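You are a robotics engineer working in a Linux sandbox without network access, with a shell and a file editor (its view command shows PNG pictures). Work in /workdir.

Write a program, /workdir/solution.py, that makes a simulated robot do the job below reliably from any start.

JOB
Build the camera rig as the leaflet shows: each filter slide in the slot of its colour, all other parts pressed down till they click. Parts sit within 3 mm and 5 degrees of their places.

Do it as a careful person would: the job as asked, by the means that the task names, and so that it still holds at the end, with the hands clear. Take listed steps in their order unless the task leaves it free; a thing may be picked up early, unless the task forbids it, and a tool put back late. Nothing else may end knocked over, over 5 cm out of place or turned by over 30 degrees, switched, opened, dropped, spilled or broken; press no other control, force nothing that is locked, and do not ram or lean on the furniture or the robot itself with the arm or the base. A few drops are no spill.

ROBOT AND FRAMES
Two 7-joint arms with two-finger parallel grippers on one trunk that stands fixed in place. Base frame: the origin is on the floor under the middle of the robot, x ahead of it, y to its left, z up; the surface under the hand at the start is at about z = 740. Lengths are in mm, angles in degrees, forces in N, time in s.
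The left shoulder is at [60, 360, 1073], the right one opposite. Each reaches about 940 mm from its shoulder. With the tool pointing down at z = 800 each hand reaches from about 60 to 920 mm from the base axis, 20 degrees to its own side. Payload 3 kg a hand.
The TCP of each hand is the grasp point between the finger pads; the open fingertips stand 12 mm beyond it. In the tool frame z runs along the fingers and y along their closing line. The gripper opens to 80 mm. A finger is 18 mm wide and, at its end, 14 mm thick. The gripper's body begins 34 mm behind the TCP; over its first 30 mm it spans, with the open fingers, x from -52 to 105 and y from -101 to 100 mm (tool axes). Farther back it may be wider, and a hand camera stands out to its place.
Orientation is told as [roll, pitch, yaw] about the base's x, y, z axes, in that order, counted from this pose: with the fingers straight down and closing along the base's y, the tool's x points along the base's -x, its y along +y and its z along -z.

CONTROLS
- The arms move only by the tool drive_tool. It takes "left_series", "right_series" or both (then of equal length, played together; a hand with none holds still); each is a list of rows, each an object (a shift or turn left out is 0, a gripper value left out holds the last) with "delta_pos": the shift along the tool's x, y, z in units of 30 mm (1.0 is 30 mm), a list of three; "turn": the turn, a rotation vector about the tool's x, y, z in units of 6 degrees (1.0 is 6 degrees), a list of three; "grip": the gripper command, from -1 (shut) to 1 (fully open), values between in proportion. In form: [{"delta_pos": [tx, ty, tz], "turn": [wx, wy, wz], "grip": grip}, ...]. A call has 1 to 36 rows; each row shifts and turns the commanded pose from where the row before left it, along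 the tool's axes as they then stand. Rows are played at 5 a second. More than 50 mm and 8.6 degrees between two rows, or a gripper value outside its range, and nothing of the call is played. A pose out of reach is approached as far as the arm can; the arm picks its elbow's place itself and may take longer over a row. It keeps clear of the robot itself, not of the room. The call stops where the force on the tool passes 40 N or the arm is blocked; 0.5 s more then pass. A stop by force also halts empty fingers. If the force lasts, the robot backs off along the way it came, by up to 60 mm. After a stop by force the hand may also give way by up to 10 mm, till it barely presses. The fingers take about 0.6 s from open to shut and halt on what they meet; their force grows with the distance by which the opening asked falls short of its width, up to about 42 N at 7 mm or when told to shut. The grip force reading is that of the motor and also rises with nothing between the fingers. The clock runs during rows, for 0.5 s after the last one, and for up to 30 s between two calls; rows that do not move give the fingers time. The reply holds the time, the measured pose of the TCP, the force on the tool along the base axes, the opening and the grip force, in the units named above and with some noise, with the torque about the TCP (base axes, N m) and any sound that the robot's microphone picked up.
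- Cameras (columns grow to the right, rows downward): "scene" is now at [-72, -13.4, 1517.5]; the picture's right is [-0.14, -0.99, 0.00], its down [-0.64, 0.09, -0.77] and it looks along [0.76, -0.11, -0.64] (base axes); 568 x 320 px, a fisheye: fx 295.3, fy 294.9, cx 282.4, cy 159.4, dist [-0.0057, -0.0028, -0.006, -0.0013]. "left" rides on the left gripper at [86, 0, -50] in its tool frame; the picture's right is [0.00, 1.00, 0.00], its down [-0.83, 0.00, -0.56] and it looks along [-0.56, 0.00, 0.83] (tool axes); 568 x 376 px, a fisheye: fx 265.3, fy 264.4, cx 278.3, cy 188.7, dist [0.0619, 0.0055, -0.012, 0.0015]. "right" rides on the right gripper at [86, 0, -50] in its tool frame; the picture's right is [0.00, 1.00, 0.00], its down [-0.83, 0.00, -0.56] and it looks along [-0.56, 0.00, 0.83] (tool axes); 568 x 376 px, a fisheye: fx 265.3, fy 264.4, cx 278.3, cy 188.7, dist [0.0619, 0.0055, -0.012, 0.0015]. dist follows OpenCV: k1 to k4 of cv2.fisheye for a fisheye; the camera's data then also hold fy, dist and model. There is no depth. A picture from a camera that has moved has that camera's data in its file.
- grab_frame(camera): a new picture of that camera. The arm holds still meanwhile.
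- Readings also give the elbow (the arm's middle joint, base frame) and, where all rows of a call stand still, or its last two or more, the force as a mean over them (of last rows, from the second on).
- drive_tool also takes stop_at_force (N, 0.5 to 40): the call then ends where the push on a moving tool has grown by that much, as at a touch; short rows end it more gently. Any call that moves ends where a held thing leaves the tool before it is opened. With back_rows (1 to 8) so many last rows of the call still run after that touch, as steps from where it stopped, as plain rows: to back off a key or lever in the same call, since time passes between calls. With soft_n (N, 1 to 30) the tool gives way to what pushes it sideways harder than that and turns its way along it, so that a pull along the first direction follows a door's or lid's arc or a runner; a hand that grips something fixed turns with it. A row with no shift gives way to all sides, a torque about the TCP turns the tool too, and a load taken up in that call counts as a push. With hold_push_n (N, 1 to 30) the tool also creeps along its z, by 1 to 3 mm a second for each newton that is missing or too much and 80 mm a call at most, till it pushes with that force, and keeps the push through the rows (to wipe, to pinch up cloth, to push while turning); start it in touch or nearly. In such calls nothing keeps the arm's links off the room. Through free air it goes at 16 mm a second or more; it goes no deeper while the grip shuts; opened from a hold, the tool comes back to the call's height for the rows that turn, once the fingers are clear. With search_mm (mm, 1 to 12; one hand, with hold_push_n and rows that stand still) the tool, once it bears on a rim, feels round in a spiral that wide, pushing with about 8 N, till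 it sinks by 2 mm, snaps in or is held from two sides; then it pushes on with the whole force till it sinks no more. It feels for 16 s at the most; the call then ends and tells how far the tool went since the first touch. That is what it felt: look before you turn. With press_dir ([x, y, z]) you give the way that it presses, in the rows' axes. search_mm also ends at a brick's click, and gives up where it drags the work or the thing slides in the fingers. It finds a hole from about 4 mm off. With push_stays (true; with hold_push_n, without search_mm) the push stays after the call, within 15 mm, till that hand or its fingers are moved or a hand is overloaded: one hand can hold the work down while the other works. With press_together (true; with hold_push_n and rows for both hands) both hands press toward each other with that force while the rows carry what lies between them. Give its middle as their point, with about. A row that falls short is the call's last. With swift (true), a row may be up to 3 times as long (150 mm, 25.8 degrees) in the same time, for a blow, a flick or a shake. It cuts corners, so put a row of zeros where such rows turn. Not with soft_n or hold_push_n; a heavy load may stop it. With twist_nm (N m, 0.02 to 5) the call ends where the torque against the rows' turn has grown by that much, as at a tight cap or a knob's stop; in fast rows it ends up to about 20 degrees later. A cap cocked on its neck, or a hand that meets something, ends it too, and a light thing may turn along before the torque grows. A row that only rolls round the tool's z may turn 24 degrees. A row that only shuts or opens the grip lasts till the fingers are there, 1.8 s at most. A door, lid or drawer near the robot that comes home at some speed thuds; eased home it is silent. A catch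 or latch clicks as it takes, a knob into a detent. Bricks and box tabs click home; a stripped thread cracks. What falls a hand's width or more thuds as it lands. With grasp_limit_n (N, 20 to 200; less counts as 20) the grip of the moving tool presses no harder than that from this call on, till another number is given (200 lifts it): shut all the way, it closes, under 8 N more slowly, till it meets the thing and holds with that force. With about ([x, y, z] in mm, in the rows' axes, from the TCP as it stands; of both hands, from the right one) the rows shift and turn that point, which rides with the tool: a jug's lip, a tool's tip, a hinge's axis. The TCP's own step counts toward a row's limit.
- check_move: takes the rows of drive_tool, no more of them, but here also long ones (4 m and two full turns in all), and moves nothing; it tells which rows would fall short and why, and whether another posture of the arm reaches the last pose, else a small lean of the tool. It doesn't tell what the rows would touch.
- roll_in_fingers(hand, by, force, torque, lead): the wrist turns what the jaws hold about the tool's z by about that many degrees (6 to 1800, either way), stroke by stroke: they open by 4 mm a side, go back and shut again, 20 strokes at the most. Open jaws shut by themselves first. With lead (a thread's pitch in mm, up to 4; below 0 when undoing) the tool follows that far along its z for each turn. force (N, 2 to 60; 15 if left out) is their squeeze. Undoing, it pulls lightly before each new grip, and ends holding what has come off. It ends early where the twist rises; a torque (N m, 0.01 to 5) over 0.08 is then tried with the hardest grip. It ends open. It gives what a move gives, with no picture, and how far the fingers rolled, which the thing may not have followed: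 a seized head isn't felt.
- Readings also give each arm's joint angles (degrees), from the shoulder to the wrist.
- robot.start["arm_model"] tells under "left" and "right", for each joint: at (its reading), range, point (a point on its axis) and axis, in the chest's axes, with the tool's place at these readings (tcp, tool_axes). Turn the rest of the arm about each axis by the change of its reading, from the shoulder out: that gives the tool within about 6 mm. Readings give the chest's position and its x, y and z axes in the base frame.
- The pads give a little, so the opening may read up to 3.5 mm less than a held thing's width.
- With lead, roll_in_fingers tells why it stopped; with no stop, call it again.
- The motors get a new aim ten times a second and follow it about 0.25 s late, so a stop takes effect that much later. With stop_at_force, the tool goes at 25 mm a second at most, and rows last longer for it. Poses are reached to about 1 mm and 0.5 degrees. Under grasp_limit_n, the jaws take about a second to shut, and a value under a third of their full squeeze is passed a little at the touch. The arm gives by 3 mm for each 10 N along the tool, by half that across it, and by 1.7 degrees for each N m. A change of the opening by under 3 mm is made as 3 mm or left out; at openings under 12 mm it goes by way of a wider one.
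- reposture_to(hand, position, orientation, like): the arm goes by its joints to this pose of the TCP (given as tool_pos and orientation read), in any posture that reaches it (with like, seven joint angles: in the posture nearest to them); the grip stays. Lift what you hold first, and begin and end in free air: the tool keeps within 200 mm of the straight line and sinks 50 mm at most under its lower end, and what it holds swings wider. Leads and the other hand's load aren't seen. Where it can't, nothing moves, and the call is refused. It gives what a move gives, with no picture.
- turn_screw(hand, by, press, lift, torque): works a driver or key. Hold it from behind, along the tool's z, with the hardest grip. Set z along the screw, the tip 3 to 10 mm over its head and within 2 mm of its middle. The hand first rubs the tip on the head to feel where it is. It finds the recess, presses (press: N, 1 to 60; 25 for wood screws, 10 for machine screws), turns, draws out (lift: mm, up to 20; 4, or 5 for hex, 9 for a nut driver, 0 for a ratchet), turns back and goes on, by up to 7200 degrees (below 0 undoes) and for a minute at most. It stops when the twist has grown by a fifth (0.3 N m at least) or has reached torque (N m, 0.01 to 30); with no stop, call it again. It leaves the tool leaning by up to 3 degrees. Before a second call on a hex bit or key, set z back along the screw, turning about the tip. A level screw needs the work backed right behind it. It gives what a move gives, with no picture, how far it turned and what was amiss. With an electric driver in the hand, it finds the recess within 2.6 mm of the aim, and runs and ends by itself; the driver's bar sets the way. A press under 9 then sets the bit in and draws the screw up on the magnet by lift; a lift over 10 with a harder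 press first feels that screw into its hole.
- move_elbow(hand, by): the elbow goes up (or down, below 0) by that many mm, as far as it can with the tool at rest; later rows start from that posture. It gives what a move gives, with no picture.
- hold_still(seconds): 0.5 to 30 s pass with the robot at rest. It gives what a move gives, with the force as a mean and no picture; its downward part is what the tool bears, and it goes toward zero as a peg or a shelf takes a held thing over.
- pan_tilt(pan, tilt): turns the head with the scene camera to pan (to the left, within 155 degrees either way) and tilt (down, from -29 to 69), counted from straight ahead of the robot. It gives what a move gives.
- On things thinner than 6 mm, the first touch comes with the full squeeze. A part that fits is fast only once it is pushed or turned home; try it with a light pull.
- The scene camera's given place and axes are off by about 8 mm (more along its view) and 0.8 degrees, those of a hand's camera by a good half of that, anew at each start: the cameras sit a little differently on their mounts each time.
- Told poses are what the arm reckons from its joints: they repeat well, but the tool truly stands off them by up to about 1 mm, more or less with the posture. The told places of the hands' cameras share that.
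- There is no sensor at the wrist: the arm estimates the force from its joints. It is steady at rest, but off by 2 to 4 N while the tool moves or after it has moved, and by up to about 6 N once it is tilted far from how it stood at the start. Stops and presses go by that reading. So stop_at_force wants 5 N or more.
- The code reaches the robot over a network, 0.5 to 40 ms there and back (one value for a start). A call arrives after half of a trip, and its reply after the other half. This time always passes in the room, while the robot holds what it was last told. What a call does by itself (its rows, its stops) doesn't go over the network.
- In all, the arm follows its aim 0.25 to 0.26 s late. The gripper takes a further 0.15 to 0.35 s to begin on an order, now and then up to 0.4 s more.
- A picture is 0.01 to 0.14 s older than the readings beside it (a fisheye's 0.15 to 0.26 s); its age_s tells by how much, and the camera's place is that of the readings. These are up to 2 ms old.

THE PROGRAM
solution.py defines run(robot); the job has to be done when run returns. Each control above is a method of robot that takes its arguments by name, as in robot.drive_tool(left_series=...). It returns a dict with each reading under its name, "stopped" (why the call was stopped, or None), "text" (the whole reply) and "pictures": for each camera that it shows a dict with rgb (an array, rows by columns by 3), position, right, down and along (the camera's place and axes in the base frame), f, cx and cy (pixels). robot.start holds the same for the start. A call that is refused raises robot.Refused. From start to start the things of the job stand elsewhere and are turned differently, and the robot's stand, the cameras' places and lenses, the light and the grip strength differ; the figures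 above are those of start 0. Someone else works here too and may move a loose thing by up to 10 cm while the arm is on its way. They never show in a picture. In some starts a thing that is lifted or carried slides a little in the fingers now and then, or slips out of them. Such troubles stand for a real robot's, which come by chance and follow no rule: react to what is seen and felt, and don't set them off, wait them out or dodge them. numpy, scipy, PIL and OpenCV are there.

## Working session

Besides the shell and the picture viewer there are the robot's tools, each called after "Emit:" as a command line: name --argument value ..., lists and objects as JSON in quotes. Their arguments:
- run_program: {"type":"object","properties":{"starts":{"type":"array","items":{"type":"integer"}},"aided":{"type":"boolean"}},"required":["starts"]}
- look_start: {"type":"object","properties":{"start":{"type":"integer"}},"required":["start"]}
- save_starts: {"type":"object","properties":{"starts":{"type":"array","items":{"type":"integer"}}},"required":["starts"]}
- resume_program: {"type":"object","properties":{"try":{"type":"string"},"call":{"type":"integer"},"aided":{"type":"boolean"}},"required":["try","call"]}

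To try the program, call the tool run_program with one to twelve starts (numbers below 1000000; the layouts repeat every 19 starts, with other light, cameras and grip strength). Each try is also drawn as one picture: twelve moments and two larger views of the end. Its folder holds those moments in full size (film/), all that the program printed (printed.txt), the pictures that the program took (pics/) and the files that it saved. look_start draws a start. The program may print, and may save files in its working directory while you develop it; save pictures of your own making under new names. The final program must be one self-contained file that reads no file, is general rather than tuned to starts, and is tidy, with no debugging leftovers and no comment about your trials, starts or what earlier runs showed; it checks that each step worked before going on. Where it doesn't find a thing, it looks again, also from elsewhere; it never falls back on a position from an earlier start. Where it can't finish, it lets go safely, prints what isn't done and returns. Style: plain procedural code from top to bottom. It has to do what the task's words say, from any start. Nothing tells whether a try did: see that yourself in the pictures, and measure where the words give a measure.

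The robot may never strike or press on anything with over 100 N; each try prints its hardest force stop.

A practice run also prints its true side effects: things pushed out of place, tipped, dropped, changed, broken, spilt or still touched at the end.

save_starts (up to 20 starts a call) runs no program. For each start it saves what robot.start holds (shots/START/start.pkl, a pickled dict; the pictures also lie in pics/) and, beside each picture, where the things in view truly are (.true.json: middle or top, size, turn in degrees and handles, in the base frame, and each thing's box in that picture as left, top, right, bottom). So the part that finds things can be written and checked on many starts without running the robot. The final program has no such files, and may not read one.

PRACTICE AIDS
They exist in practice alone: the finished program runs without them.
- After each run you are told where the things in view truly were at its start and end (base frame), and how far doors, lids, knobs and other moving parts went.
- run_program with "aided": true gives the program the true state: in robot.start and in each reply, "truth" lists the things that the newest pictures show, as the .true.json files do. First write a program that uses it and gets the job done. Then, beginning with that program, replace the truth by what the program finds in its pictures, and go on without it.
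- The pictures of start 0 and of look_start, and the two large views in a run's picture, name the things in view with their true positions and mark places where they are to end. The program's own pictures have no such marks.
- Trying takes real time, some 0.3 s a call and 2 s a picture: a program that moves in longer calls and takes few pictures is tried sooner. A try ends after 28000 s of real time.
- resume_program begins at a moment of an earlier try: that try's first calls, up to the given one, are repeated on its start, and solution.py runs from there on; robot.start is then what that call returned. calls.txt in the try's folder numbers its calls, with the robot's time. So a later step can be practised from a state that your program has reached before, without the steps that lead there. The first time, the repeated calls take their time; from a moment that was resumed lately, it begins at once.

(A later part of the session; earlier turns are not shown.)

```bash
cd /workdir; grep -n -E "click|\.built" solution.py; echo; sed -n '/^def press_home/,/^def [a-z_]*(/p' solution.py | head -80; sed -n '/^def set_in/,/^# ----/p' solution.py | head -120; sed -n 255,275p solution.py; sed -n 392,415p solution.py
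```

```text
393:                  frame=None, last=None, fallen=False, offered=False, clicked=False, built=False, misses=0,
561:                   + [(one.model, WORLD.stand.frame @ one.seat) for one in part.earlier if not one.built])
648:    """One call to the robot; notes readings, clicks and where a held part is, and tells why it was stopped."""
650:    WORLD.clicks += any(line.startswith("heard") and ("snap" in line or "click" in line)
1192:        if part.frame is None and not part.built:
1796:    rest, clicks = shift(hand, -2 * Z), WORLD.clicks
1800:        height, part.clicked = tool_of(hand)[2, 3] - home[2, 3], WORLD.clicks > clicks
1801:        enough = 17 if part.clicked else 12 if height > catch else 6 if part.slide else 33
1811:    return part.clicked or (abs(height) < 4 and (shift(hand, 4 * Z) - rest)[2] < -9)
1840:        if not part.clicked:
1842:        print(f"The {part.name} has clicked, but cannot be made out at its place.")
1844:    part.built, part.frame = True, None
1854:    return distance < (5 if part.clicked else 3) and angle < 5
1919:    WORLD.robot, WORLD.state, WORLD.table, WORLD.clicks, WORLD.stand_moved = robot, robot.start, 740.0, 0, False
1932:        if not persist(advance, part, lambda part: part.built, 30):
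1948:    left = [part.name for part in WORLD.parts if not part.built]

def set_in(part, setting):
    """Takes a held part to the rig and presses it into its socket, trying round the aim if it meets the rim."""
    hand, seat = setting.hand, setting.frame
    park(OTHER[hand])
    part.offered = True
    travel(hand, setting.joints[2])
    drive(hand, raised(seat @ part.grasp.tool, lift_of(part)), pause=2)
    hands = HANDS if watch_from_side(part, setting) else [hand]
    try:
        for attempt, offset in enumerate(AIMS):
            seat = compare(part, [look(one) for one in hands])
            if not hold_at(hand, seat, part.grasp, obstacles(part), lift_of(part)):
                raise Setback(f"the {part.name} has shifted in the fingers")
            drive(hand, raised(seat @ part.grasp.tool, part.depth + 9), pace=8, pause=2)
            seat = compare(part, [look(one) for one in hands], WARILY)
            if press(hand, part, seat @ pose([*offset, 0]) @ part.grasp.tool, min(0.7 * attempt, 2.5)):
                break
            drive(hand, raised(seat @ part.grasp.tool, lift_of(part)), pace=8, pause=2)
        else:
            raise Setback(f"the {part.name} did not go home")
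    except Setback:
        tool = tool_of(hand)
        drive(hand, raised(tool, (seat @ part.grasp.tool - tool)[2, 3] + lift_of(part)), pace=8)
        raise
    let_go(hand, part.grasp.openings[0])
    if not (sits(part, [look(one) for one in hands]) or sits(part, close_views(part, seat))):
        if not part.clicked:
            raise Setback(f"the {part.name} does not sit right")
        print(f"The {part.name} has clicked, but cannot be made out at its place.")
    WORLD.stand.model = model_of(WORLD.stand.model.solids + placed(part.model.solids, part.seat), 4)
    part.built, part.frame = True, None


def sits(part, views):
    """Whether these views show a part at its place on the rig."""
    try:
        distance, angle = apart(compare(part, views), part.frame, part.model.middle)
    except Setback:
        return False
    WORLD.stand_moved = False
    return distance < (5 if part.clicked else 3) and angle < 5


# ---------------------------------------------------------------- the job
            + rim(-37, 27, 17.6, 71, 76.5, 3.4, SILVER) + rod(0, 40, 44, (0, 39), 25, SILVER, 20)
            + rod(0, 44, 54, (0, 39), 24.5, BLACK, 20) + rod(0, 54, 100, (0, 39), 26, BLACK, 20, 2)
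            + box(-13, 30, 28.1, 28.6, 48.4, BLACK) + rod(1, -28.1, 28.1, (-30, 41), 6.3, RED))


def battery_solids():
    return (box(-18, 18, 26, 0, 2.5, BLACK) + box(-17.8, 17.8, 25.8, 2.5, 69.6, BLACK, 1)
            + box(-15.5, 15.5, 25.9, 56, 66, GREEN))


def matte_solids():
    solids = (box(-17.5, 17.5, 30, 0, 7, SILVER) + box(-18.5, 18.5, 46, 7, 12, BLACK)
              + hood(18.5, 36.4, (45.2, 12, 89), (58.2, 9, 89), 3, BLACK))
    for x0, x1 in ((-18.5, -14.5), (-4.7, 4.7), (14.5, 18.5)):
        solids += window(x0, x1, 46, 12, 89, 14, 5.5, 11, BLACK)
    for y in (-44, 44):
        solids += (box(-18.5, 18.5, 2, 12, 89, BLACK, y=y) + box(-16.2, -3, 2.2, 57, 89.2, ORANGE, y=y)
                   + box(3, 16.2, 2.2, 57, 89.2, BLUE, y=y))
    return solids


                  twin=twin, sure=sure, yaws=yaws, rests=rests_of(model, heart, twin) if seat else [pose()],
                  frame=None, last=None, fallen=False, offered=False, clicked=False, built=False, misses=0,
                  skids=0, grasps=None, slide=name.endswith("slide"), telling=np.ones(4, np.float32))


def make_things():
    """The stand, the leaflet, the slides' holder, and the parts in the leaflet's order."""
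    parts = [
        thing_of("camera", camera_solids(), camera_pinches(), (-10, 0, 43), 5),
        thing_of("battery", battery_solids(), battery_pinches(), (-102, 0, 35), 14, twin=True),
        thing_of("matte box", matte_solids(), matte_pinches(), (112.2, 0, 34.3), 6.5),
        thing_of("blue slide", slide_solids(BLUE), slide_pinches(), (121.7, 0, 47), 77, twin=True, sure=0.95),
        thing_of("orange slide", slide_solids(ORANGE), slide_pinches(), (102.7, 0, 47), 77, twin=True, sure=0.95),
        thing_of("handle", handle_solids(), handle_pinches(), (-15, 0, 114), 5.5),
        thing_of("monitor", monitor_solids(), monitor_pinches(), (8, 0, 158), 5)]
    for index, part in enumerate(parts):
        part.earlier = parts[:index]
        if part.slide:
            part.rests = [part.rests[0], pose([0, 0, 4.5])]
            part.telling = np.float32([0, 1, 0, 0] if "orange" in part.name else [0, 0, 1, 0])
    return (thing_of("stand", stand_solids(), spacing=4.0, sure=1.0),
            thing_of("leaflet", leaflet_solids(), sure=1.0, yaws=(-130, -50)),
            thing_of("holder", holder_solids(), twin=True, sure=1.05), parts)
```

View /workdir/dev/leafA.jpg

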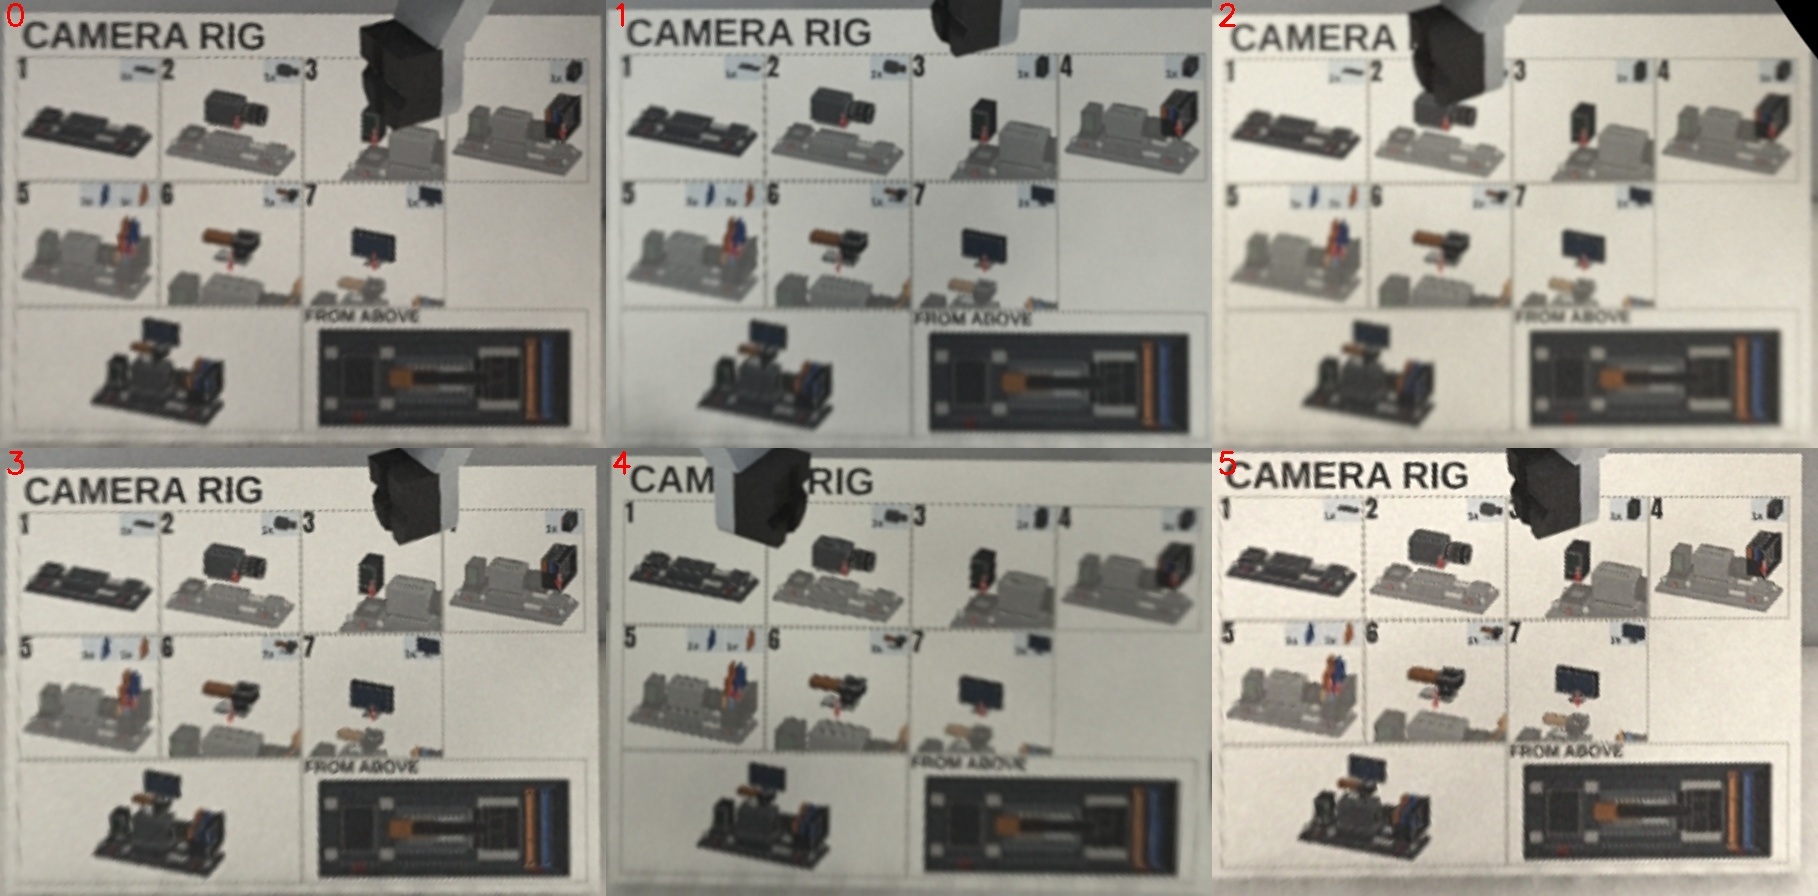

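```bash
cd /workdir; for r in $(ls runs | grep -E '^[0-9]{3}_' | cut -c1-3 | sort -u | tail -23); do n=0; ok=0; aid=0; for d in runs/${r}_*; do n=$((n+1)); grep -q "The rig is built" $d/printed.txt 2>/dev/null && ok=$((ok+1)); grep -q truth $d/solution.py 2>/dev/null && aid=1; done; echo "run $r tries $n built $ok dev-build $aid $(md5sum < $(ls -d runs/${r}_* | head -1)/solution.py | cut -c1-8)"; done; grep -l "left the fingers" runs/045_*/printed.txt; cat runs/045_*/printed.txt | grep -c "left the fingers"; cmp solution.py runs/045_start182/solution.py && echo same
```

```text
run 023 tries 12 built 12 dev-build 1 245424dd
run 024 tries 12 built 12 dev-build 1 93a07f8b
run 025 tries 12 built 12 dev-build 1 064908b2
run 026 tries 12 built 12 dev-build 0 4793e98a
run 027 tries 12 built 12 dev-build 0 ff48ea18
run 028 tries 12 built 11 dev-build 0 ff48ea18
run 029 tries 1 built 0 dev-build 1 7188cef4
run 030 tries 1 built 0 dev-build 1 7188cef4
run 031 tries 1 built 0 dev-build 1 7188cef4
run 032 tries 1 built 0 dev-build 1 7188cef4
run 033 tries 1 built 0 dev-build 1 7188cef4
run 034 tries 1 built 0 dev-build 1 632bc76e
run 035 tries 1 built 0 dev-build 1 632bc76e
run 036 tries 1 built 0 dev-build 1 632bc76e
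run 037 tries 1 built 0 dev-build 1 178d18f0
run 038 tries 1 built 0 dev-build 1 178d18f0
run 039 tries 4 built 3 dev-build 1 c7607a94
run 040 tries 1 built 0 dev-build 1 326f787e
run 041 tries 1 built 0 dev-build 1 326f787e
run 042 tries 6 built 6 dev-build 1 afd8e1af
run 043 tries 12 built 11 dev-build 0 c7877c61
run 044 tries 12 built 11 dev-build 0 949c5608
run 045 tries 12 built 12 dev-build 0 edceef06
runs/045_start173/printed.txt
runs/045_start177/printed.txt
runs/045_start178/printed.txt
runs/045_start181/printed.txt
runs/045_start182/printed.txt
9
same
```

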